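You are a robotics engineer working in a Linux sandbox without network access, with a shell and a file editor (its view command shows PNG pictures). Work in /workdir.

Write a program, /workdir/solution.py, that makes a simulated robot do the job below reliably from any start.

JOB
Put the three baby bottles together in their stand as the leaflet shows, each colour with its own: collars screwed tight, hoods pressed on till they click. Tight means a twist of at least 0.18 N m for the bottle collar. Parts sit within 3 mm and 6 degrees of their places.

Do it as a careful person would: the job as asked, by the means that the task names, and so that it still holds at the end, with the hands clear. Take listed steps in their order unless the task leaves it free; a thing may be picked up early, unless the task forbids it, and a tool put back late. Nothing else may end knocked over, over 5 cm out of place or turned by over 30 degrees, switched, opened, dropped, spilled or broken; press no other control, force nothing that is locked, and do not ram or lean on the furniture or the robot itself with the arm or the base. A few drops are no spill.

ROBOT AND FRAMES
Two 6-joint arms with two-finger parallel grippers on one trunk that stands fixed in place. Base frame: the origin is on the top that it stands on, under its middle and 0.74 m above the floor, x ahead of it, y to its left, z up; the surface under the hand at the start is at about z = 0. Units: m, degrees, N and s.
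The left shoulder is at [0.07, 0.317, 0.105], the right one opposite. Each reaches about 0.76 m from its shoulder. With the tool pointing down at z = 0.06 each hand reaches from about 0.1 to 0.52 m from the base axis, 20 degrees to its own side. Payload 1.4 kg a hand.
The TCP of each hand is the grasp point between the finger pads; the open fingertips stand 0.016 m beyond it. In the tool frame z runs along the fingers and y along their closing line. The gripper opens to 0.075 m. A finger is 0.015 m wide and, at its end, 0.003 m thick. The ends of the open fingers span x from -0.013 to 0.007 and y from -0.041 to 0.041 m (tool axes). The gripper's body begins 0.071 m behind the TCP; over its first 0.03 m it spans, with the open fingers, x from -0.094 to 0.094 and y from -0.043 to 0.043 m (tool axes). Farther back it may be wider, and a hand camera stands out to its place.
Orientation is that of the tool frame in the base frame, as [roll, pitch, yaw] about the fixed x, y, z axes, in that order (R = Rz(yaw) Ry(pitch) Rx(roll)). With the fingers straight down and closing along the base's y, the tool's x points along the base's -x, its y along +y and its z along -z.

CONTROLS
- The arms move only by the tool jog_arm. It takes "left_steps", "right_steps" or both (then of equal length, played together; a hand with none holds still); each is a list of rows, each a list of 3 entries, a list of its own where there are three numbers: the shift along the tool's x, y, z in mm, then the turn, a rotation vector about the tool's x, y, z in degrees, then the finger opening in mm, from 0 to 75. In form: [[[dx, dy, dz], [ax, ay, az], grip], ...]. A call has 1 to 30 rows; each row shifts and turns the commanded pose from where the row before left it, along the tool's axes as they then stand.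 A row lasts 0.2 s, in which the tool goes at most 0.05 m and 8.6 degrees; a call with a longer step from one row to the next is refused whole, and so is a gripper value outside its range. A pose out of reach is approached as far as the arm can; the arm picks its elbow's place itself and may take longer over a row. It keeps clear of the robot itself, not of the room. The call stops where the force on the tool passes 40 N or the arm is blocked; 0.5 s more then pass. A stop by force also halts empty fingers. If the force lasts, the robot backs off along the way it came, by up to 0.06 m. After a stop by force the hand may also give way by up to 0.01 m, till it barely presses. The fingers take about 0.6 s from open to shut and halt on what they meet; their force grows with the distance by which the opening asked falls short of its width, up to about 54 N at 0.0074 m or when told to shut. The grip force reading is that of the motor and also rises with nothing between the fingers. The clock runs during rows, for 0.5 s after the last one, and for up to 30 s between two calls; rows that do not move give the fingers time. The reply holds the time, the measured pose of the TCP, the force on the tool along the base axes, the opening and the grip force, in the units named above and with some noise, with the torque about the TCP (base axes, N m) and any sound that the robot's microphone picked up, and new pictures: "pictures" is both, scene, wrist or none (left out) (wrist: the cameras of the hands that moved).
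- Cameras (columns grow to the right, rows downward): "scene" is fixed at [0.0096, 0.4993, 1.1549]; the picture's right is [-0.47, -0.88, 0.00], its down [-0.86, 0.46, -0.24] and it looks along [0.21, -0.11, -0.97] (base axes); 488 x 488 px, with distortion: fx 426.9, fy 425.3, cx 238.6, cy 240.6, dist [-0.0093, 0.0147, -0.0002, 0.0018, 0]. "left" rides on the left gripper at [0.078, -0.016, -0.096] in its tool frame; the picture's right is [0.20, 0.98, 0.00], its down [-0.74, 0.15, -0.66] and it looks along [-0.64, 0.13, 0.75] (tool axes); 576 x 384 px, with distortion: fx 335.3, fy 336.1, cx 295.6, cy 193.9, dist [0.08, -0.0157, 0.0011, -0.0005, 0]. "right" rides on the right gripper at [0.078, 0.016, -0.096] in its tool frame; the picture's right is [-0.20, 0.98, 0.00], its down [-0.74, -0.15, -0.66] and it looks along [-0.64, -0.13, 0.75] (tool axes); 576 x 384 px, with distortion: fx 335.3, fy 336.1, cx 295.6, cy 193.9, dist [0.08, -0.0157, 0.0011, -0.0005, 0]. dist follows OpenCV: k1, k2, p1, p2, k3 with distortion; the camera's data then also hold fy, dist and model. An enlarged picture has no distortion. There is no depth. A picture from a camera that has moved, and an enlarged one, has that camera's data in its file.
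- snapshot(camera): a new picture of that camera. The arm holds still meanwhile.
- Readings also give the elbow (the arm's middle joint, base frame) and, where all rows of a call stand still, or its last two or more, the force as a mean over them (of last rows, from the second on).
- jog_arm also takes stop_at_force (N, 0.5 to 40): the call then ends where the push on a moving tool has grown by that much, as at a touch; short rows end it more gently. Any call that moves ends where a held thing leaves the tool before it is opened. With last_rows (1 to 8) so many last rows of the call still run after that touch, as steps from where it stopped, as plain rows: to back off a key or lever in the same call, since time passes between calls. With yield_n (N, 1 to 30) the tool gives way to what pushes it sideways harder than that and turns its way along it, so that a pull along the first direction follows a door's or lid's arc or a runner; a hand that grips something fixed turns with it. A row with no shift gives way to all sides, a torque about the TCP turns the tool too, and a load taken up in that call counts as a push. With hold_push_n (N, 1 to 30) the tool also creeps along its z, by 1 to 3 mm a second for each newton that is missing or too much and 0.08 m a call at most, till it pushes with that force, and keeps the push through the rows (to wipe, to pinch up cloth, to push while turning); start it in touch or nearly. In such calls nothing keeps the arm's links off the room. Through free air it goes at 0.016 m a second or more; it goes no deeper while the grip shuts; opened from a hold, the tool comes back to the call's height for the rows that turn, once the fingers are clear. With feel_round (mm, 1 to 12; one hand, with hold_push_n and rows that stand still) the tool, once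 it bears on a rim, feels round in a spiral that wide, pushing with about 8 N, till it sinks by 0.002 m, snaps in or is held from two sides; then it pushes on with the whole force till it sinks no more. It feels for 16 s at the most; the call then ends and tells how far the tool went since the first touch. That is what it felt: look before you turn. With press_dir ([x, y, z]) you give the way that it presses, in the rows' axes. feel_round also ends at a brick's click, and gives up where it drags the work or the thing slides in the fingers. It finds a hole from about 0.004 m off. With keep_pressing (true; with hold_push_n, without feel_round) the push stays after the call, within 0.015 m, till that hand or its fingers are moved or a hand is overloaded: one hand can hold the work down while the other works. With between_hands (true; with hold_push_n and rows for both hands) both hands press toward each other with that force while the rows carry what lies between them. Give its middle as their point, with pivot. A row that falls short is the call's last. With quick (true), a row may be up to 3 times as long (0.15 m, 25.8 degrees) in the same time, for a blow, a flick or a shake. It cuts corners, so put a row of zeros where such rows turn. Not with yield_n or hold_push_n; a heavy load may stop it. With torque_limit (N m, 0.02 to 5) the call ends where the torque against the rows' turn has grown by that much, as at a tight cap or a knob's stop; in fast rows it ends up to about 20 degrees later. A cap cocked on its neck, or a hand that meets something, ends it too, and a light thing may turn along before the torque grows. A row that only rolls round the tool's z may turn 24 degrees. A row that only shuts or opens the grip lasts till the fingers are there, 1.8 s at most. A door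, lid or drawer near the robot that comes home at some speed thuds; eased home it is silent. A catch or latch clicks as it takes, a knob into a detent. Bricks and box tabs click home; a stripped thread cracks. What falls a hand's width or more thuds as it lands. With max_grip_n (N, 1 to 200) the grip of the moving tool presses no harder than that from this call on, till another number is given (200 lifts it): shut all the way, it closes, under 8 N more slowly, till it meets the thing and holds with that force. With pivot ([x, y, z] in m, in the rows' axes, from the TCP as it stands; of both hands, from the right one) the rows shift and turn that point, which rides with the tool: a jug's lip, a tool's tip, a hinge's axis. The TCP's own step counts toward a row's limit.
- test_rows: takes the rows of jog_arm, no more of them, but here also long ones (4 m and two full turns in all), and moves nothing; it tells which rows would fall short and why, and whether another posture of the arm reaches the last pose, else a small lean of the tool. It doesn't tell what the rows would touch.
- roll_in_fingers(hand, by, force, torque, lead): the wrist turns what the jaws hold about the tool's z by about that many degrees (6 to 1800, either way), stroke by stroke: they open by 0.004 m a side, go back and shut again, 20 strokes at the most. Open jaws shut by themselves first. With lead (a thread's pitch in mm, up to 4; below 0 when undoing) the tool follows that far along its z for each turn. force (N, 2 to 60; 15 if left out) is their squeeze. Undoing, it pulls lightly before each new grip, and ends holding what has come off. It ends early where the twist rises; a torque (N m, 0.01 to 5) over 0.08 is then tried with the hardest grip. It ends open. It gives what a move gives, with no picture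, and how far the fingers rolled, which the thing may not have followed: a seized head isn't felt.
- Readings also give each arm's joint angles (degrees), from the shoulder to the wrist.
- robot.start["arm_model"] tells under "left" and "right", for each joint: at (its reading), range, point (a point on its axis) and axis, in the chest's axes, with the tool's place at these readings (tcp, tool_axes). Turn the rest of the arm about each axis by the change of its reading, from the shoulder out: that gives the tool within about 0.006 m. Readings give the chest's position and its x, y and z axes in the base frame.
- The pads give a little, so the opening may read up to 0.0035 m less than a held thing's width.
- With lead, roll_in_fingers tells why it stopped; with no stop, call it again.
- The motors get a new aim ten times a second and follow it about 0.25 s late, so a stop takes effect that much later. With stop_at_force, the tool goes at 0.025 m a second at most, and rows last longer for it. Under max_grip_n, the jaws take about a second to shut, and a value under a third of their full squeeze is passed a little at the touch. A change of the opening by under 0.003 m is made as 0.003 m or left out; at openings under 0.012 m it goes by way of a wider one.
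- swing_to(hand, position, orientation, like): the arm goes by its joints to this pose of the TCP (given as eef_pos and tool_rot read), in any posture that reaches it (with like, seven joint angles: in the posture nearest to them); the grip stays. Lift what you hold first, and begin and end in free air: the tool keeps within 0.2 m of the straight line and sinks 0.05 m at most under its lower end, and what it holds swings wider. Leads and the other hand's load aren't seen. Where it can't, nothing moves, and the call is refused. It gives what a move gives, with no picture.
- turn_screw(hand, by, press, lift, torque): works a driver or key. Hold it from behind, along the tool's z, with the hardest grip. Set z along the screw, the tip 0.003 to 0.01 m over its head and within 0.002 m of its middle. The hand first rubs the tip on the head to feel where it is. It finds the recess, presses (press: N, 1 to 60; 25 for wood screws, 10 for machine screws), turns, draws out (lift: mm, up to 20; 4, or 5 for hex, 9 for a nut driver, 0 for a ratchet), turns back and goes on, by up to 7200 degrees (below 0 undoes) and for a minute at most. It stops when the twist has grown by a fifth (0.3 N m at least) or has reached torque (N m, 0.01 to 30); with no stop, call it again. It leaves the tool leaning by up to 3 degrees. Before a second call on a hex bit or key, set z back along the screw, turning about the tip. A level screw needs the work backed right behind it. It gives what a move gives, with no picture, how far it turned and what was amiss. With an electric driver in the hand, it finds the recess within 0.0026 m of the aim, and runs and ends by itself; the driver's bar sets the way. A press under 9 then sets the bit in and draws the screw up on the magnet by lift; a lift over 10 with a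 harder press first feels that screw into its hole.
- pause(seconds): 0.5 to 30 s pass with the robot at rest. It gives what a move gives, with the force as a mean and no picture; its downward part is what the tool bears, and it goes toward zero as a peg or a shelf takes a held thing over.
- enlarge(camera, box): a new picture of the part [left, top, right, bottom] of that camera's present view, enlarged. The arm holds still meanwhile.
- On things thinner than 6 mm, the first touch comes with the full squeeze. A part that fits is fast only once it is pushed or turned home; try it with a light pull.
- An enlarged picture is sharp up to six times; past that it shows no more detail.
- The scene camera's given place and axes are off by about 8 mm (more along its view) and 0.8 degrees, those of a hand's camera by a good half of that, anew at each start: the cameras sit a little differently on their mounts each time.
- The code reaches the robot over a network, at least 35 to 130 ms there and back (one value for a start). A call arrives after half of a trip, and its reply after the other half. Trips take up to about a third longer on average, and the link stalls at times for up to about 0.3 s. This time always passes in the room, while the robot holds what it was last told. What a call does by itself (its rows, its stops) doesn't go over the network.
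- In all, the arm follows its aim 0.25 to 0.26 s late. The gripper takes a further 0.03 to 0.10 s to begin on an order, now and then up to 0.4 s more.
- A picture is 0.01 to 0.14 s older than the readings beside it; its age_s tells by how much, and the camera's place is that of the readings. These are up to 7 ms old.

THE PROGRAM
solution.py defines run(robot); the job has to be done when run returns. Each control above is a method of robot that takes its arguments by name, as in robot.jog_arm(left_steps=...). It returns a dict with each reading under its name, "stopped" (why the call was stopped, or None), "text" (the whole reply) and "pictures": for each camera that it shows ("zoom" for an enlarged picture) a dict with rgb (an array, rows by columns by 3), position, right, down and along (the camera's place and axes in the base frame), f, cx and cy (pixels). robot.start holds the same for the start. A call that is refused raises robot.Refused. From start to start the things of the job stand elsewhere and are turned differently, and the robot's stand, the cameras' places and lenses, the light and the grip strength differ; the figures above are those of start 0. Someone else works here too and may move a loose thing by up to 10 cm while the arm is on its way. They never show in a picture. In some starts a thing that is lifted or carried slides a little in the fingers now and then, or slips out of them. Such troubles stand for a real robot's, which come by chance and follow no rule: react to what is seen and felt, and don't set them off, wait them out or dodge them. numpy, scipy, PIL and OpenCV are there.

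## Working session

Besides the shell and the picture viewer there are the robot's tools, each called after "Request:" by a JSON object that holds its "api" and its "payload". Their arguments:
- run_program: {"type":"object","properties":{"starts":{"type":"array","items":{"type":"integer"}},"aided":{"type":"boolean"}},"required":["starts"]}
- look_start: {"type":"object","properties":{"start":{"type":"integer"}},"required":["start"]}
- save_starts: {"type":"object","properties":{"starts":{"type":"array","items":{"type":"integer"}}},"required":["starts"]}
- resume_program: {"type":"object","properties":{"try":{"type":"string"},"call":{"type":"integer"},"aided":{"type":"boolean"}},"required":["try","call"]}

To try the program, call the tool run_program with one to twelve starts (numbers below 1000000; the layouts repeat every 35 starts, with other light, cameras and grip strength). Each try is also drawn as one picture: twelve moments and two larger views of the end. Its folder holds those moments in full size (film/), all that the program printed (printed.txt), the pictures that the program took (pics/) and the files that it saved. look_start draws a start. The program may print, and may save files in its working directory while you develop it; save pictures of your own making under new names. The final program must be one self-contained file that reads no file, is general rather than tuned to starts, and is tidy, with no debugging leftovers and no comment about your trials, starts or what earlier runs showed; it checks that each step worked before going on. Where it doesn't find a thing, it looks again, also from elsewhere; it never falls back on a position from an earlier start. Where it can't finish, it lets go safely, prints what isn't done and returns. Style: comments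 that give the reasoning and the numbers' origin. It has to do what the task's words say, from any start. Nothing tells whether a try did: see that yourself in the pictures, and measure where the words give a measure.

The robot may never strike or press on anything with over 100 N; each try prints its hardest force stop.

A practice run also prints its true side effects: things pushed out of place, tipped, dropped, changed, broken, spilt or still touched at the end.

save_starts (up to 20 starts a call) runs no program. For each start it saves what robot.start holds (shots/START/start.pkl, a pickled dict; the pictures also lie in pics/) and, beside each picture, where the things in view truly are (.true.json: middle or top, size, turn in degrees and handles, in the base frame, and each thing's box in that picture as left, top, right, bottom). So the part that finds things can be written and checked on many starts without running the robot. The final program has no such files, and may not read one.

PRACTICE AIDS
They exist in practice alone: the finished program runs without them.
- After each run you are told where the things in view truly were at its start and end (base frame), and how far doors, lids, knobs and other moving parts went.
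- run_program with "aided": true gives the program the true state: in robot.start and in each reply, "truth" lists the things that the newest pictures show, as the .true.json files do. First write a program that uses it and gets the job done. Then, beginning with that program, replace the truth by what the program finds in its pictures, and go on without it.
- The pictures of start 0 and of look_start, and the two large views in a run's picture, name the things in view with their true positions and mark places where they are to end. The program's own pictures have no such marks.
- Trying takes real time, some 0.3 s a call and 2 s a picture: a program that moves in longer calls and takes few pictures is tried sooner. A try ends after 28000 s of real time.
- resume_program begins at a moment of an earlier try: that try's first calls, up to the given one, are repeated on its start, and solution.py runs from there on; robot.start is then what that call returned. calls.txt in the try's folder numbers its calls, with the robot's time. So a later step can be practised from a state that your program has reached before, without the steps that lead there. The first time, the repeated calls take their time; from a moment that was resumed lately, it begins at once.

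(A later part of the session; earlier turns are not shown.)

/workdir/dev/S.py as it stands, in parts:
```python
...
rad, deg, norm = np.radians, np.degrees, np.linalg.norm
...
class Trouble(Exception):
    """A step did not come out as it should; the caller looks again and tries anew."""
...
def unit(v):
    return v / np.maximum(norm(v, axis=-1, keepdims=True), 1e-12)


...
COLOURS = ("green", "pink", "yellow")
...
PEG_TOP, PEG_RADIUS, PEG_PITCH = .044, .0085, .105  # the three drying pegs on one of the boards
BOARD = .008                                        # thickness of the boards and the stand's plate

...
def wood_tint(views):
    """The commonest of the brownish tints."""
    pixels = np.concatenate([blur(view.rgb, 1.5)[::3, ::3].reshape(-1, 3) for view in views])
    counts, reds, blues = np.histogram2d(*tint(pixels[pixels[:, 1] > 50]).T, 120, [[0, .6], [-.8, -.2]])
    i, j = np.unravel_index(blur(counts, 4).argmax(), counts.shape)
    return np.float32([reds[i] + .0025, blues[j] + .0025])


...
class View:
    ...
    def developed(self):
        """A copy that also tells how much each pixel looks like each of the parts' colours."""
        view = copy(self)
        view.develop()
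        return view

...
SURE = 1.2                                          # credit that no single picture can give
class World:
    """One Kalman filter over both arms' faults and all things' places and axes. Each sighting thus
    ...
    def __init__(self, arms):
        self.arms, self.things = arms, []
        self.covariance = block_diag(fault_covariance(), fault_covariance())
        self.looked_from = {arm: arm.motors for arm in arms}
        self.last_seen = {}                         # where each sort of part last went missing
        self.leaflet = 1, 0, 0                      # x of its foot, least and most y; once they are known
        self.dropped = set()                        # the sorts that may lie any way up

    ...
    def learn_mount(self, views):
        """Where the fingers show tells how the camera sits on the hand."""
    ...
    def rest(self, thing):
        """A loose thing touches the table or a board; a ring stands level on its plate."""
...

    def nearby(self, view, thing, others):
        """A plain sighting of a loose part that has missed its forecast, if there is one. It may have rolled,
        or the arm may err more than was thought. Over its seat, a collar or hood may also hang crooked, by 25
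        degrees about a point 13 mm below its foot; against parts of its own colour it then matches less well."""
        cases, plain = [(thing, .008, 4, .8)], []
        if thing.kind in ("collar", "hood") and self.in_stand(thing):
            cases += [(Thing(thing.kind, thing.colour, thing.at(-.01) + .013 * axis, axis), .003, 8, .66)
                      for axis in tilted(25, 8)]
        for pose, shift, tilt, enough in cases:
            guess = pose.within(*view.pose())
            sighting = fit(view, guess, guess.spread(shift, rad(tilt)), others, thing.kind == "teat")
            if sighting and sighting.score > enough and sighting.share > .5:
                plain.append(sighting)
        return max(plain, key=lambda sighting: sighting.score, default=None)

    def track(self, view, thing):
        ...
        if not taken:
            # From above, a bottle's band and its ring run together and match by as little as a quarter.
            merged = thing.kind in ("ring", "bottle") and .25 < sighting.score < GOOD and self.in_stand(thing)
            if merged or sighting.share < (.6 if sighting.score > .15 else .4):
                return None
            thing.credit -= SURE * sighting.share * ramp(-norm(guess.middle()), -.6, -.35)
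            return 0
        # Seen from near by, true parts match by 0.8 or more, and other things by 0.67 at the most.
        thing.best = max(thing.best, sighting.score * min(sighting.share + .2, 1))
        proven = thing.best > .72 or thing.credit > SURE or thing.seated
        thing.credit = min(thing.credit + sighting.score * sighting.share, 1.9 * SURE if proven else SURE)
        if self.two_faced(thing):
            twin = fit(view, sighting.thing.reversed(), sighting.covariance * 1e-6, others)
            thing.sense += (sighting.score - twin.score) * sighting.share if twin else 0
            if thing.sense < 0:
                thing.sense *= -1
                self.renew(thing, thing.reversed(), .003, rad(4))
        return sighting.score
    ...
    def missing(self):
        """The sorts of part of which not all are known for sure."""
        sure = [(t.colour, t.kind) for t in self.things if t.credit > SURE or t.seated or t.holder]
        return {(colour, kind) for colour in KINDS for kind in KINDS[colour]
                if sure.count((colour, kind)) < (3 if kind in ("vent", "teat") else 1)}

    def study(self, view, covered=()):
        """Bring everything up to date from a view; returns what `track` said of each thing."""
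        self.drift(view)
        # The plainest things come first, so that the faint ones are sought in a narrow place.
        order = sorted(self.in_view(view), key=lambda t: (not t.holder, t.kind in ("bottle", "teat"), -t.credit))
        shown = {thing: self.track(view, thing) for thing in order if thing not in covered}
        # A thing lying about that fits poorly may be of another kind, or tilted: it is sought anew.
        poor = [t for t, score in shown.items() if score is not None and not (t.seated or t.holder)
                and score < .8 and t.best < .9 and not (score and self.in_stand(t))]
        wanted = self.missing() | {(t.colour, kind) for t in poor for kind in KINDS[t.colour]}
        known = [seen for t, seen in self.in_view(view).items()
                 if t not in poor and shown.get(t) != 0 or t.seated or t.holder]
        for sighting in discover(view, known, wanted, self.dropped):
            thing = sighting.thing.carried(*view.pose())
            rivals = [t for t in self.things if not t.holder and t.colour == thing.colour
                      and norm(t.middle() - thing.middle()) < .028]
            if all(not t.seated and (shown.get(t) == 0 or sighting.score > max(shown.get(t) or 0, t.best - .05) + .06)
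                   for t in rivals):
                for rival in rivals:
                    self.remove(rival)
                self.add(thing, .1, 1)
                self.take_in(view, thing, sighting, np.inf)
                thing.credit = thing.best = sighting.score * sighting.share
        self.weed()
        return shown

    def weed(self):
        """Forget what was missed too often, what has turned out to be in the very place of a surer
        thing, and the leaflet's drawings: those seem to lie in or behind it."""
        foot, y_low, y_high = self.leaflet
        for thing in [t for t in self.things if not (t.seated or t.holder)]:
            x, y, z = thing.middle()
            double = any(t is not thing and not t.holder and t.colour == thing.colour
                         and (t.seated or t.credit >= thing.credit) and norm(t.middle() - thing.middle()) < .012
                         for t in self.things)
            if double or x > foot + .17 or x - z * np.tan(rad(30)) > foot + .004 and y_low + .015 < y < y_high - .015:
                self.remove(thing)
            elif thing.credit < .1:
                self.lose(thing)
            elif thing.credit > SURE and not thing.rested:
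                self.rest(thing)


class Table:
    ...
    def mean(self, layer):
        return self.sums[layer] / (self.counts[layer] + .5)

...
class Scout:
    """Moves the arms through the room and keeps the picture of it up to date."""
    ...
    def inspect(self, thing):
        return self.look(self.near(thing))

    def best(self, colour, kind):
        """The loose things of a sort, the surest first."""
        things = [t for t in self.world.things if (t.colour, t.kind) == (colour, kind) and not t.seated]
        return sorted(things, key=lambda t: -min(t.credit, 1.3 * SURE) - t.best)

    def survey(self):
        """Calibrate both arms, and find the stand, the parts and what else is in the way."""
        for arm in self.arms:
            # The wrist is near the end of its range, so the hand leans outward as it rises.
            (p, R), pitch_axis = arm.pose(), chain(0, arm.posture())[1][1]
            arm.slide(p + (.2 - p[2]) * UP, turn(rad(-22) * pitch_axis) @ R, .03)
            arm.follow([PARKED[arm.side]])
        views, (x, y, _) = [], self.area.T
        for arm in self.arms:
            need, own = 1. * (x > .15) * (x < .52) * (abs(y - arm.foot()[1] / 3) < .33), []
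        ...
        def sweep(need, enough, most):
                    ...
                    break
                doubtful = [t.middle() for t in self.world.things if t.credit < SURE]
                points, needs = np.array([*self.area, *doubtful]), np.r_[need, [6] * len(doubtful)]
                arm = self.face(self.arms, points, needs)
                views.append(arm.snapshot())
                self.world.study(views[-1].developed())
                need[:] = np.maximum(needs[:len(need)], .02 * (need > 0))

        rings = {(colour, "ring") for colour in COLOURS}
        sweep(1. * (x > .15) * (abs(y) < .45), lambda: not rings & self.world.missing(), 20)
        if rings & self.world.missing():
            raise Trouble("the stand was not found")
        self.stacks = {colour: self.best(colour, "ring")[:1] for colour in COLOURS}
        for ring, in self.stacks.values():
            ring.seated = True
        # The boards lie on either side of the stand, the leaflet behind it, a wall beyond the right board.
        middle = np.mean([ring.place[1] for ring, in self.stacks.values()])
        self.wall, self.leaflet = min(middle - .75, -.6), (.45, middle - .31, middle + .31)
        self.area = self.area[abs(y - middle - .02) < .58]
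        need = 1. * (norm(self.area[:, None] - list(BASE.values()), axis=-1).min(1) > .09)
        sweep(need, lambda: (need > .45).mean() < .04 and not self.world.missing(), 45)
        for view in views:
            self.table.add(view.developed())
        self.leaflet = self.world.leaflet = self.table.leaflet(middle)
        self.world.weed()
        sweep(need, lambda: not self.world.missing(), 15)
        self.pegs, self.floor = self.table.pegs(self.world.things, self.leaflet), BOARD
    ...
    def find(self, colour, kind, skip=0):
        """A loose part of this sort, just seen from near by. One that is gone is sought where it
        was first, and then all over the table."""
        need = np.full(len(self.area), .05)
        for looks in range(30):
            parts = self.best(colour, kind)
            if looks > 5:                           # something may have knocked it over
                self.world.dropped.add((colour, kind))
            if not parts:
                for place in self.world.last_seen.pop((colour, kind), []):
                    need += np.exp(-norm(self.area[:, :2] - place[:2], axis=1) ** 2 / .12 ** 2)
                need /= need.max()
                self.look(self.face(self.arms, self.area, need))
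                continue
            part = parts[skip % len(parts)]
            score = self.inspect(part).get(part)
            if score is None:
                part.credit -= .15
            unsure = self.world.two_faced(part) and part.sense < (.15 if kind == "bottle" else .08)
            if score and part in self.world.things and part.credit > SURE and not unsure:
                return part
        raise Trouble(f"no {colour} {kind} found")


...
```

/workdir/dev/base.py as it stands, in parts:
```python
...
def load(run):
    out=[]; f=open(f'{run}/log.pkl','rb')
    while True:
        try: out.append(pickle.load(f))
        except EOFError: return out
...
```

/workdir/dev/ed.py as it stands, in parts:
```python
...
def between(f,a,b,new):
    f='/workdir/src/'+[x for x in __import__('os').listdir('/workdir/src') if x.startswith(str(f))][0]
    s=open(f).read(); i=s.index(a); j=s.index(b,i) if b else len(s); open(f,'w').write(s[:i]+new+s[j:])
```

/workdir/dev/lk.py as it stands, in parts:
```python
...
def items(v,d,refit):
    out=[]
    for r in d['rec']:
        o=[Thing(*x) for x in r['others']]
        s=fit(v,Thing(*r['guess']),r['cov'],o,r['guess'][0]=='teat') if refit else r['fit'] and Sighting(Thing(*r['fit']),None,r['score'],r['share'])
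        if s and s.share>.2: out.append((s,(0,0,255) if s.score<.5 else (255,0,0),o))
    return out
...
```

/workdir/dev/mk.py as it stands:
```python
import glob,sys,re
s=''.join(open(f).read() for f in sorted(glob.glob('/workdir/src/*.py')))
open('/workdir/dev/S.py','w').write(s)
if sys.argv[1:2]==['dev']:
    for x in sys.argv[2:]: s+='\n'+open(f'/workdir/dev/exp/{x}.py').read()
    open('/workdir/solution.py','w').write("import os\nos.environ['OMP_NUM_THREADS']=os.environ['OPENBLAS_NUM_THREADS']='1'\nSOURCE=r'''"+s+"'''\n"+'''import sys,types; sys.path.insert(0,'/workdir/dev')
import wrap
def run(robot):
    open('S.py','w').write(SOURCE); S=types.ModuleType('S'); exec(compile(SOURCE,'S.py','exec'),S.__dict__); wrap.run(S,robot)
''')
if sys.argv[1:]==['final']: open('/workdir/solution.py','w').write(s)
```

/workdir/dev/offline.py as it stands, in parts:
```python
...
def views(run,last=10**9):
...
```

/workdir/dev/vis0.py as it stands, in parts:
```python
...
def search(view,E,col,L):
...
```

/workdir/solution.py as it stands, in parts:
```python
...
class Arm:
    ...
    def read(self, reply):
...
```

```bash
cd /workdir; cp -r src old/src_ctx18; python3 - <<'E'
import sys; sys.path.insert(0,'dev'); from ed import *
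sub('15','''BOARD = .008    ''','''RING_PITCH = .088                                   # the stand's three rings stand in a row
BOARD = .008    ''')
sub('30','''        self.dropped = set()    ''','''        self.tray = np.inf                          # the y from which on the tray with other things may stand
        self.dropped = set()    ''')
sub('30','''        """Forget what was missed too often, what has turned out to be in the very place of a surer
        thing, and the leaflet's drawings: those seem to lie in or behind it."""''',
'''        """Forget what was missed too often, and what has turned out to be in the very place of a surer
        thing. Also the leaflet's drawings, which seem to lie in or behind it, and all on the tray at the
        table's near edge: seen end on, a wooden knob is much like a teat."""''')
sub('30','''            if double or x > foot + .17 or x - z * np.tan(rad(30)) > foot + .004 and y_low + .015 < y < y_high - .015:
''','''            drawn = x > foot + .17 or x - z * np.tan(rad(30)) > foot + .004 and y_low + .015 < y < y_high - .015
            if double or drawn or x < .14 and y > self.tray:
''')
sub('50','''    def survey(self):
''','''    def rings(self):
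        """The surest ring of each colour, if it was seen more than once."""
        return [ring for colour in COLOURS for ring in self.best(colour, "ring")[:1] if ring.credit >= SURE]

    def stand_found(self):
        """A ring in deep shade matches too poorly to be proven alone; but three in a row are no chance finds."""
        places = np.array([ring.place[:2] for ring in self.rings()])
        return len(places) == 3 and np.allclose(np.sort(norm(places - places.mean(0), axis=1)),
                                                [0, RING_PITCH, RING_PITCH], atol=.008)

    def survey(self):
''')
between('50','''        rings = {(colour, "ring") for''','''        self.area = self.area[abs''','''        need = 1. * (x > .15) * (abs(y) < .45)
        for _ in range(5):
            sweep(need, self.stand_found, 10)
            for ring in self.rings():               # a missing one is next to these
                need += norm(self.area - ring.place, axis=1) < .12
        if not self.stand_found():
            raise Trouble("the stand was not found")
        self.stacks = {ring.colour: [ring] for ring in self.rings()}
        for ring, in self.stacks.values():
            ring.seated = True
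            if not ring.rested:
                self.world.rest(ring)
        # The boards lie on either side of the stand and the leaflet behind it. Beyond the right board is
        # a wall, beyond the left one a tray.
        middle = np.mean([ring.place[1] for ring, in self.stacks.values()])
        self.wall, self.leaflet = min(middle - .75, -.6), (.45, middle - .31, middle + .31)
        self.world.tray = middle + .55
''')
sub('50','''        need = np.full(len(self.area), .05)
        for looks in range(30):
            parts = self.best(colour, kind)
''','''        need, inspected = np.full(len(self.area), .05), Counter()
        for looks in range(30):
            # What four close looks have not proven must not hold up the search.
            parts = [t for t in self.best(colour, kind) if t.credit > SURE or inspected[t] < 4]
''')
sub('50','''            score = self.inspect(part).get(part)
            if score is None:
''','''            score = self.inspect(part).get(part)
            inspected[part] += 1
            if score is None:
''')
E
python3 dev/mk.py; diff -r old/src_ctx18 src; cat dev/t_best.py; ls runs | tail -50 | tr '\n' ' '
```

```text
diff -r old/src_ctx18/15_parts.py src/15_parts.py
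29a30
> RING_PITCH = .088                                   # the stand's three rings stand in a row
diff -r old/src_ctx18/30_world.py src/30_world.py
18a19
>         self.tray = np.inf                          # the y from which on the tray with other things may stand
256,257c257,259
<         """Forget what was missed too often, what has turned out to be in the very place of a surer
<         thing, and the leaflet's drawings: those seem to lie in or behind it."""
---
>         """Forget what was missed too often, and what has turned out to be in the very place of a surer
>         thing. Also the leaflet's drawings, which seem to lie in or behind it, and all on the tray at the
>         table's near edge: seen end on, a wooden knob is much like a teat."""
264c266,267
<             if double or x > foot + .17 or x - z * np.tan(rad(30)) > foot + .004 and y_low + .015 < y < y_high - .015:
---
>             drawn = x > foot + .17 or x - z * np.tan(rad(30)) > foot + .004 and y_low + .015 < y < y_high - .015
>             if double or drawn or x < .14 and y > self.tray:
diff -r old/src_ctx18/50_job.py src/50_job.py
90a91,100
>     def rings(self):
>         """The surest ring of each colour, if it was seen more than once."""
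>         return [ring for colour in COLOURS for ring in self.best(colour, "ring")[:1] if ring.credit >= SURE]
> 
>     def stand_found(self):
>         """A ring in deep shade matches too poorly to be proven alone; but three in a row are no chance finds."""
>         places = np.array([ring.place[:2] for ring in self.rings()])
>         return len(places) == 3 and np.allclose(np.sort(norm(places - places.mean(0), axis=1)),
>                                                 [0, RING_PITCH, RING_PITCH], atol=.008)
> 
120,122c130,135
<         rings = {(colour, "ring") for colour in COLOURS}
<         sweep(1. * (x > .15) * (abs(y) < .45), lambda: not rings & self.world.missing(), 20)
<         if rings & self.world.missing():
---
>         need = 1. * (x > .15) * (abs(y) < .45)
>         for _ in range(5):
>             sweep(need, self.stand_found, 10)
>             for ring in self.rings():               # a missing one is next to these
>                 need += norm(self.area - ring.place, axis=1) < .12
>         if not self.stand_found():
124c137
<         self.stacks = {colour: self.best(colour, "ring")[:1] for colour in COLOURS}
---
>         self.stacks = {ring.colour: [ring] for ring in self.rings()}
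127c140,143
<         # The boards lie on either side of the stand, the leaflet behind it, a wall beyond the right board.
---
>             if not ring.rested:
>                 self.world.rest(ring)
>         # The boards lie on either side of the stand and the leaflet behind it. Beyond the right board is
>         # a wall, beyond the left one a tray.
129a146
>         self.world.tray = middle + .55
146c163
<         need = np.full(len(self.area), .05)
---
>         need, inspected = np.full(len(self.area), .05), Counter()
148c165,166
<             parts = self.best(colour, kind)
---
>             # What four close looks have not proven must not hold up the search.
>             parts = [t for t in self.best(colour, kind) if t.credit > SURE or inspected[t] < 4]
158a177
>             inspected[part] += 1
import sys; sys.path.insert(0,'/workdir/dev')
from offline import *
cv2.setNumThreads(1)
def one(run):
    fs=sorted(int(os.path.basename(f).split('_')[0]) for f in glob.glob(f'/workdir/runs/{run}/pics/*.json'))
    fs=[n for n in fs if n]
    arms,V=views(run,fs[min(25,len(fs)-1)]); W=World(list(arms.values()))
    for k,a in arms.items():
        own=[v for v in V if v.arm is a][:6]; a.wood=wood_tint(own); W.learn_mount(own)
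    H={}
    for i,v in enumerate(V):
        sh=W.study(v.developed())
        for t in W.things:
            h=H.setdefault(t,dict(first=i,scores=[],top=0,sure=None)); h['top']=max(h['top'],t.credit); h['last']=i
            if sh.get(t) is not None: h['scores'].append(round(float(sh[t]),2))
            if t.credit>SURE and h['sure'] is None: h['sure']=i
    return run,[dict(h,kind=t.kind,colour=t.colour,place=t.middle(),best=t.best,alive=t in W.things) for t,h in H.items()]
if __name__=='__main__':
    runs=[os.path.basename(d) for r in ('064','063','052','042','038','035') for d in sorted(glob.glob(f'/workdir/runs/{r}_start*')) if os.path.isdir(d+'/pics')]
    out=open(f'/tmp/best{sys.argv[1]}.pkl','wb')
    for r in runs[int(sys.argv[1])::2]:
        try: pickle.dump(one(r),out); out.flush()
        except Exception as e: print(r,repr(e))
063_start2049 063_start2050 063_start2051 063_start2052 063_start2053 063_start2054 063_start2055 063_start2056 063_start2057 063_start2058 064_start2059 064_start2060 064_start2061 064_start2062 064_start2063 064_start2064 064_start2065 064_start2066 064_start2067 064_start2068 064_start2104 064_start2113 cache17.pkl st_a.pkl st_b.pkl st_c.pkl st_d.pkl st_e.pkl st_f.pkl st_g.pkl st_h.pkl st_i.pkl st_j.pkl st_k.pkl st_l.pkl st_m.pkl st_n.pkl st_o0.pkl st_o1.pkl st_o2.pkl st_o3.pkl st_p0.pkl st_p1.pkl st_p2.pkl st_p3.pkl st_q.pkl st_r.pkl st_s.pkl st_t.pkl st_u.pkl 
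```

```bash
cd /workdir; python3 - <<'E'
import json,glob,collections
N=collections.Counter()
for s in range(35):
    st=None; L={}
    for f in sorted(glob.glob(f'shots/{s}/pics/*.true.json')):
        for t in json.load(open(f))['things']:
            N[t['name']]+=1
            if t['name']=='bottle stand': st=t['centre']
            elif not t['name'].startswith(('baby','bottle ','teat')): L[t['name']]=t['centre'],t['size']
    print(s,st and st[:2],{k:(v[0][0],round(v[0][1]-st[1],2),v[1]) for k,v in L.items()})
print(N)
E
grep -l -i knob -r runs/06[34]*/*.txt runs/*/*.json 2>/dev/null | head
```

```text
0 [0.337, 0.267] {}Traceback (most recent call last):
  File "<stdin>", line 9, in <module>
KeyError: 'size'
```

```bash
cd /workdir; cmp solution.py old/solution_run063.py && echo "solution.py unchanged"; diff -rq old/src_ctx18 src; python3 - <<'E'
import json,glob,collections
N=collections.Counter()
for s in range(35):
    st=None; L={}
    for f in sorted(glob.glob(f'shots/{s}/pics/*.true.json')):
        for t in json.load(open(f))['things']:
            N[t['name']]+=1
            c=t.get('centre') or t.get('top')
            if t['name']=='bottle stand': st=c
            elif c and not t['name'].startswith(('baby','bottle ','teat')): L[t['name']]=c,t.get('size')
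    print(s,st and st[:2],{k:(v[0][0],round(v[0][1]-st[1],2),v[1]) for k,v in L.items()})
print(N)
E
```

```text
solution.py unchanged
Files old/src_ctx18/15_parts.py and src/15_parts.py differ
Files old/src_ctx18/30_world.py and src/30_world.py differ
Files old/src_ctx18/50_job.py and src/50_job.py differ
0 [0.337, 0.267] {}
1 [0.311, -0.221] {'drying board': (0.375, 0.31, [0.24, 0.32, 0.044]), 'yellow towel': (0.284, 0.72, None)}
2 [0.374, 0.225] {'drying board': (0.325, -0.32, [0.24, 0.32, 0.008])}
3 [0.36, 0.314] {}
4 [0.312, 0.228] {}
5 [0.416, -0.289] {}
6 [0.356, 0.161] {}
7 [0.313, 0.235] {}
8 [0.39, 0.202] {}
9 [0.418, -0.152] {}
10 [0.376, -0.027] {}
11 [0.354, -0.032] {'drying board': (0.361, -0.32, [0.24, 0.32, 0.008])}
12 [0.35, 0.293] {'drying board': (0.375, 0.29, [0.24, 0.32, 0.044])}
13 [0.262, 0.272] {'leaflet': (0.557, -0.01, [0.42, 0.193, 0.265]), 'drying board': (0.275, 0.32, [0.24, 0.32, 0.044])}
14 [0.4, -0.225] {'drying board': (0.375, 0.31, [0.24, 0.32, 0.044])}
15 [0.322, 0.112] {'drying board': (0.32, 0.38, [0.24, 0.32, 0.044])}
16 [0.384, -0.101] {'drying board': (0.368, 0.43, [0.24, 0.32, 0.044])}
17 [0.347, 0.172] {'drying board': (0.383, -0.42, [0.24, 0.32, 0.008])}
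18 [0.332, 0.06] {}
19 [0.385, 0.194] {}
20 [0.367, 0.23] {}
21 [0.328, 0.212] {}
22 [0.321, 0.164] {'drying board': (0.325, 0.32, [0.24, 0.32, 0.044])}
23 [0.375, 0.157] {}
24 [0.296, 0.119] {}
25 [0.32, -0.088] {}
26 [0.328, -0.014] {'drying board': (0.375, 0.3, [0.24, 0.32, 0.044])}
27 [0.326, -0.14] {'drying board': (0.374, -0.32, [0.24, 0.32, 0.008])}
28 [0.279, 0.203] {}
29 [0.378, 0.036] {'drying board': (0.346, -0.29, [0.24, 0.32, 0.008])}
30 [0.425, 0.161] {'drying board': (0.379, -0.31, [0.24, 0.32, 0.008])}
31 [0.296, -0.042] {}
32 [0.406, 0.252] {'drying board': (0.375, 0.33, [0.24, 0.32, 0.044])}
33 [0.423, -0.255] {'drying board': (0.375, 0.34, [0.24, 0.32, 0.044])}
34 [0.354, 0.158] {}
Counter({'baby bottle': 309, 'teat hood': 306, 'bottle collar': 303, 'bottle vent': 297, 'bottle teat': 294, 'bottle stand': 105, 'drying board': 60, 'yellow towel': 3, 'leaflet': 3})
```

```bash
cd /workdir; python3 - <<'E'
import sys; sys.path.insert(0,'dev'); from ed import *
sub('50','middle + .55','middle + .57')
sub('30','''        thing. Also the leaflet's drawings, which seem to lie in or behind it, and all on the tray at the
        table's near edge: seen end on, a wooden knob is much like a teat."""''',
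'''        thing. Also the leaflet's drawings, which seem to lie in or behind it, and whatever is on the
        tray at the table's near edge."""''')
sub('30','''    def nearby(self, view, thing, others):''','''    def proof(self, thing, sighting):
        """The most that a sighting can prove. End on, a fallen teat is a mere disc, like any wooden knob."""
        end_on = abs(unit(sighting.thing.middle()) @ sighting.thing.axis) > np.cos(rad(35))
        return .7 if end_on and thing.kind == "teat" and thing.axis[2] < .9 and not thing.holder else 1

    def nearby(self, view, thing, others):''')
sub('30','''        thing.best = max(thing.best, sighting.score * min(sighting.share + .2, 1))
''','''        thing.best = max(thing.best, min(sighting.score * min(sighting.share + .2, 1), self.proof(thing, sighting)))
''')
sub('30','''thing.credit = thing.best = sighting.score * sighting.share''','''thing.credit = thing.best = min(sighting.score * sighting.share, self.proof(thing, sighting))''')
E
python3 dev/mk.py; awk 'length>120' dev/S.py; python3 dev/t_knob.py 2>&1 | tail -22
cat > dev/t_row.py <<'E'
import sys; sys.path.insert(0,'/workdir/dev')
from offline import *
cv2.setNumThreads(1)
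def one(run):
    fs=sorted(int(os.path.basename(f).split('_')[0]) for f in glob.glob(f'/workdir/runs/{run}/pics/*.json'))
    fs=[n for n in fs if n]
    arms,V=views(run,fs[min(21,len(fs)-1)]); W=World(list(arms.values()))
    for k,a in arms.items():
        own=[v for v in V if v.arm is a][:6]; a.wood=wood_tint(own); W.learn_mount(own)
    sc=Scout.__new__(Scout); sc.world=W; old=new=None; err=None
    for i,v in enumerate(V):
        W.study(v.developed())
        if i<11: continue
        if old is None and not {(c,'ring') for c in COLOURS}&W.missing(): old=i
        if len(sc.rings())==3 and err is None:
            P=np.array([r.place[:2] for r in sc.rings()]); err=np.sort(norm(P-P.mean(0),axis=1))-[0,.088,.088]
        if new is None and sc.stand_found(): new=i
        if old is not None and new is not None: break
    print(run,old,new,None if err is None else (1000*err).round(1),flush=True)
runs=[os.path.basename(d) for r in ('064','063','052','042') for d in sorted(glob.glob(f'/workdir/runs/{r}_start*')) if os.path.isdir(d+'/pics')]
for r in runs[int(sys.argv[1])::2]: one(r)
E
(python3 dev/t_row.py 0 > /tmp/r0.txt 2>&1 & python3 dev/t_row.py 1 > /tmp/r1.txt 2>&1; wait); sort /tmp/r0.txt /tmp/r1.txt
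```

```text
444 []
447 []
449 []
451 [(array([0.062, 0.429, 0.02 ]), array([ 0.611, -0.695, -0.38 ]), 's', 'new', 'c', 0.57, 'b', 0.57, 'slant', 56)]
453 [(array([0.065, 0.426, 0.022]), array([ 0.607, -0.693, -0.389]), 's', 0.96, 'c', 1.53, 'b', 0.96, 'slant', 65)]
462 []
465 [(array([0.105, 0.445, 0.022]), array([ 0.751, -0.538, -0.383]), 's', 'new', 'c', 0.79, 'b', 0.79, 'slant', 89)]
467 [(array([0.104, 0.445, 0.02 ]), array([ 0.75 , -0.538, -0.385]), 's', 0.89, 'c', 1.67, 'b', 0.89, 'slant', 75)]
475 []
478 [(array([-0.001,  0.893,  0.026]), array([-0.398,  0.912, -0.103]), 's', None, 'c', 0.59, 'b', 0.59, 'slant', 33)]
480 [(array([0.   , 0.891, 0.03 ]), array([-0.395,  0.915, -0.078]), 's', 0.6, 'c', 1.19, 'b', 0.6, 'slant', 40), (array([0.092, 0.458, 0.015]), array([ 0.681, -0.583, -0.443]), 's', 'new', 'c', 0.96, 'b', 0.96, 'slant', 57)]
482 [(array([0.   , 0.891, 0.03 ]), array([-0.395,  0.915, -0.079]), 's', 0, 'c', 0.75, 'b', 0.6, 'slant', 34), (array([0.092, 0.458, 0.016]), array([ 0.681, -0.58 , -0.446]), 's', 0.87, 'c', 1.83, 'b', 0.96, 'slant', 67)]
490 []
492 [(array([0.008, 0.873, 0.039]), array([-0.435,  0.696, -0.572]), 's', 'new', 'c', 0.7, 'b', 0.7, 'slant', 27)]
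495 [(array([0.014, 0.875, 0.04 ]), array([ 0.364,  0.797, -0.481]), 's', 'new', 'c', 0.7, 'b', 0.7, 'slant', 31)]
497 [(array([0.015, 0.858, 0.048]), array([-0.231,  0.45 , -0.863]), 's', 'new', 'c', 0.7, 'b', 0.7, 'slant', 13)]
499 [(array([0.014, 0.86 , 0.048]), array([-0.179,  0.513, -0.84 ]), 's', 0.59, 'c', 1.2, 'b', 0.7, 'slant', 31)]
508 []
511 [(array([0.117, 0.494, 0.019]), array([ 0.915, -0.156, -0.372]), 's', 'new', 'c', 0.88, 'b', 0.88, 'slant', 85)]
514 [(array([0.014, 0.86 , 0.048]), array([-0.179,  0.513, -0.84 ]), 's', None, 'c', 1.2, 'b', 0.7, 'slant', 36), (array([0.118, 0.494, 0.022]), array([ 0.909, -0.15 , -0.388]), 's', 0.85, 'c', 1.73, 'b', 0.88, 'slant', 84)]
516 [(array([0.118, 0.494, 0.021]), array([ 0.907, -0.154, -0.392]), 's', 0.95, 'c', 2.28, 'b', 0.95, 'slant', 62)]
519 [(array([0.118, 0.494, 0.021]), array([ 0.906, -0.156, -0.394]), 's', 0.94, 'c', 2.28, 'b', 0.95, 'slant', 58)]
052_start2036 11 11 [ 0.3 -0.3 -0.3]
052_start2037 11 11 [0.1 0.2 0.3]
052_start2038 11 11 [ 0.1 -0.1 -0. ]
052_start2039 11 11 [0.  0.1 0.1]
052_start2040 11 11 [0.2 0.1 0.2]
052_start2041 11 11 [ 0.1 -0.   0. ]
052_start2042 11 11 [ 0.2 -0.3 -0.1]
052_start2044 11 11 [ 0.2 -0.3 -0. ]
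052_start2045 11 11 [ 0.2 -0.2 -0.1]
052_start2046 11 11 [1.1 1.1 1.8]
052_start2069 11 11 [ 0.  -0.5 -0.5]
052_start2078 11 11 [ 0.1 -0.7 -0.6]
063_start2047 11 11 [0.2 0.  0.1]
063_start2048 11 11 [ 0.1 -0.1 -0. ]
063_start2049 11 11 [ 0.3 -0.1  0.2]
063_start2050 11 11 [ 0. -0. -0.]
063_start2051 11 11 [ 0.2 -0.3 -0.1]
063_start2052 11 11 [ 0.1 -0.1 -0.1]
063_start2053 11 11 [ 0.3 -0.1 -0. ]
063_start2054 11 11 [ 0.2 -0.1  0.1]
063_start2055 11 11 [ 0.1 -0.2 -0.2]
063_start2056 11 11 [0.  0.1 0.1]
063_start2057 11 11 [ 0.3 -0.2  0.1]
063_start2058 11 11 [0.  0.2 0.2]
064_start2059 11 11 [ 0.2 -0.7 -0.5]
064_start2060 11 11 [0.3 0.4 0.5]
064_start2061 11 11 [0.4 0.  0.3]
064_start2062 11 11 [ 0.1 -0.1 -0. ]
064_start2063 11 11 [ 0.2 -0.   0.1]
064_start2064 11 11 [ 0.3 -0.   0.2]
064_start2065 11 11 [0.3 0.  0.1]
064_start2066 11 11 [0.3 0.3 0.6]
064_start2067 11 11 [0.2 0.1 0.1]
064_start2068 11 11 [ 3.4 -3.9 -0.7]
064_start2104 14 14 [ 0.2 -0.4 -0.3]
064_start2113 None 19 [1.9 1.3 2.6]
```

```bash
cd /workdir; python3 dev/mk.py final; python3 -c "import ast;ast.parse(open('solution.py').read())"; awk 'length>120' solution.py; wc -l solution.py; cp solution.py old/solution_run065.py; cp -r src old/src_ctx19
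```

```text
2357 solution.py
```

Request:
{"api": "run_program", "payload": {"starts": [2113,2060]}}

```text
start 2113: the program ran to its end; ended at 1588 s after 986 calls; force stops 0; side effects: none; picture: runs/065_start2113/film.png
truly, at the start (base frame, m): bottle stand middle [0.262, 0.272, 0.016], turned 158.0 degrees; baby bottle middle [0.279, 0.787, 0.026], turned 178.0 degrees; bottle vent middle [0.096, 0.506, 0.017], turned 108.0 degrees; bottle teat middle [0.008, 0.533, 0.019], turned -7.0 degrees; baby bottle middle [0.417, 0.588, 0.063], turned -80.0 degrees; bottle vent middle [0.29, 0.613, 0.02], turned 73.0 degrees; bottle teat middle [0.339, 0.524, 0.027], turned -27.0 degrees; baby bottle middle [0.156, 0.69, 0.063], turned -60.0 degrees; bottle vent middle [0.419, 0.712, 0.016], turned 115.0 degrees; bottle teat middle [0.261, 0.454, 0.022], turned 102.0 degrees; bottle collar middle [0.379, 0.067, 0.019], turned 9.0 degrees; teat hood middle [0.363, -0.143, 0.032], turned 111.0 degrees; bottle collar middle [0.157, 0.063, 0.022], turned 4.0 degrees; teat hood middle [0.373, -0.011, 0.032], turned 168.0 degrees; bottle collar middle [0.283, 0.03, 0.022], turned 83.0 degrees; teat hood middle [0.102, -0.104, 0.032], turned 49.0 degrees
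truly, at the end (base frame, m): bottle stand middle [0.261, 0.271, 0.016], turned 157.0 degrees; baby bottle middle [0.343, 0.236, 0.064], turned 172.0 degrees; baby bottle middle [0.262, 0.271, 0.064], turned 147.0 degrees; baby bottle middle [0.181, 0.305, 0.064], turned -102.0 degrees; bottle vent middle [0.343, 0.236, 0.09], turned 80.0 degrees; bottle collar middle [0.343, 0.236, 0.12], turned -175.0 degrees; teat hood middle [0.343, 0.236, 0.15], turned 168.0 degrees; bottle collar middle [0.262, 0.271, 0.12], turned 30.0 degrees; teat hood middle [0.262, 0.271, 0.15], turned -158.0 degrees; bottle collar middle [0.181, 0.305, 0.12], turned 40.0 degrees; teat hood middle [0.181, 0.305, 0.15], turned -158.0 degrees; drying board middle [0.275, 0.593, 0.022], turned -92.0 degrees
green bottle placed
yellow bottle placed
pink bottle placed
blue vent placed
blue vent placed
blue vent placed
trouble: the left arm was stopped in row 5 (left hand): the held thing left the tool; the commanded pose is now the measured one
beige teat placed
beige teat placed
trouble: the left arm was stopped in row 4 (left hand): the held thing left the tool; the commanded pose is now the measured one
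beige teat placed
green collar placed
pink collar placed
yellow collar placed
green collar tight
pink collar tight
yellow collar tight
green hood placed
pink hood placed
yellow hood placed
green hood clicked
pink hood clicked
yellow hood clicked
green bottle done
pink bottle done
yellow bottle done

start 2060: the program ran to its end; ended at 1341 s after 793 calls; force stops 0; side effects: none; picture: runs/065_start2060/film.png
truly, at the start (base frame, m): bottle stand middle [0.425, 0.161, 0.016], turned 54.0 degrees; baby bottle middle [0.401, 0.582, 0.063], turned 147.0 degrees; bottle vent middle [0.225, 0.418, 0.016], turned -77.0 degrees; bottle teat middle [0.079, 0.451, 0.019], turned 138.0 degrees; baby bottle middle [0.527, 0.578, 0.063], turned 23.0 degrees; bottle vent middle [0.317, 0.441, 0.02], turned 148.0 degrees; bottle teat middle [0.423, 0.371, 0.027], turned -95.0 degrees; baby bottle middle [0.259, 0.687, 0.026], turned 6.0 degrees; bottle vent middle [0.424, 0.5, 0.02], turned 162.0 degrees; bottle teat middle [0.512, 0.354, 0.024], turned 147.0 degrees; bottle collar middle [0.547, -0.094, 0.02], turned -153.0 degrees; teat hood middle [0.365, -0.062, 0.032], turned -158.0 degrees; bottle collar middle [0.268, -0.153, 0.022], turned -19.0 degrees; teat hood middle [0.438, -0.28, 0.029], turned 169.0 degrees; bottle collar middle [0.446, -0.118, 0.022], turned 120.0 degrees; teat hood middle [0.286, -0.262, 0.032], turned 175.0 degrees
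truly, at the end (base frame, m): bottle stand middle [0.426, 0.16, 0.016], turned 53.0 degrees; baby bottle middle [0.374, 0.09, 0.064], turned -2.0 degrees; baby bottle middle [0.427, 0.16, 0.064], turned -41.0 degrees; baby bottle middle [0.479, 0.231, 0.064], turned -140.0 degrees; bottle collar middle [0.374, 0.09, 0.12], turned 138.0 degrees; teat hood middle [0.374, 0.09, 0.15], turned -136.0 degrees; bottle collar middle [0.427, 0.16, 0.12], turned -65.0 degrees; teat hood middle [0.427, 0.16, 0.15], turned -74.0 degrees; bottle collar middle [0.479, 0.231, 0.12], turned 40.0 degrees; teat hood middle [0.479, 0.231, 0.15], turned -149.0 degrees; drying board middle [0.376, 0.485, 0.022], turned -90.0 degrees; drip dish middle [0.095, 0.865, 0.023], turned -90.0 degrees; wooden knob middle [0.008, 0.865, 0.028], turned -90.0 degrees
green bottle placed
pink bottle placed
yellow bottle placed
blue vent placed
blue vent placed
blue vent placed
beige teat placed
beige teat placed
beige teat placed
green collar placed
pink collar placed
yellow collar placed
green collar tight
pink collar tight
yellow collar tight
green hood placed
pink hood placed
yellow hood placed
green hood clicked
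pink hood clicked
yellow hood clicked
green bottle done
pink bottle done
yellow bottle done
```

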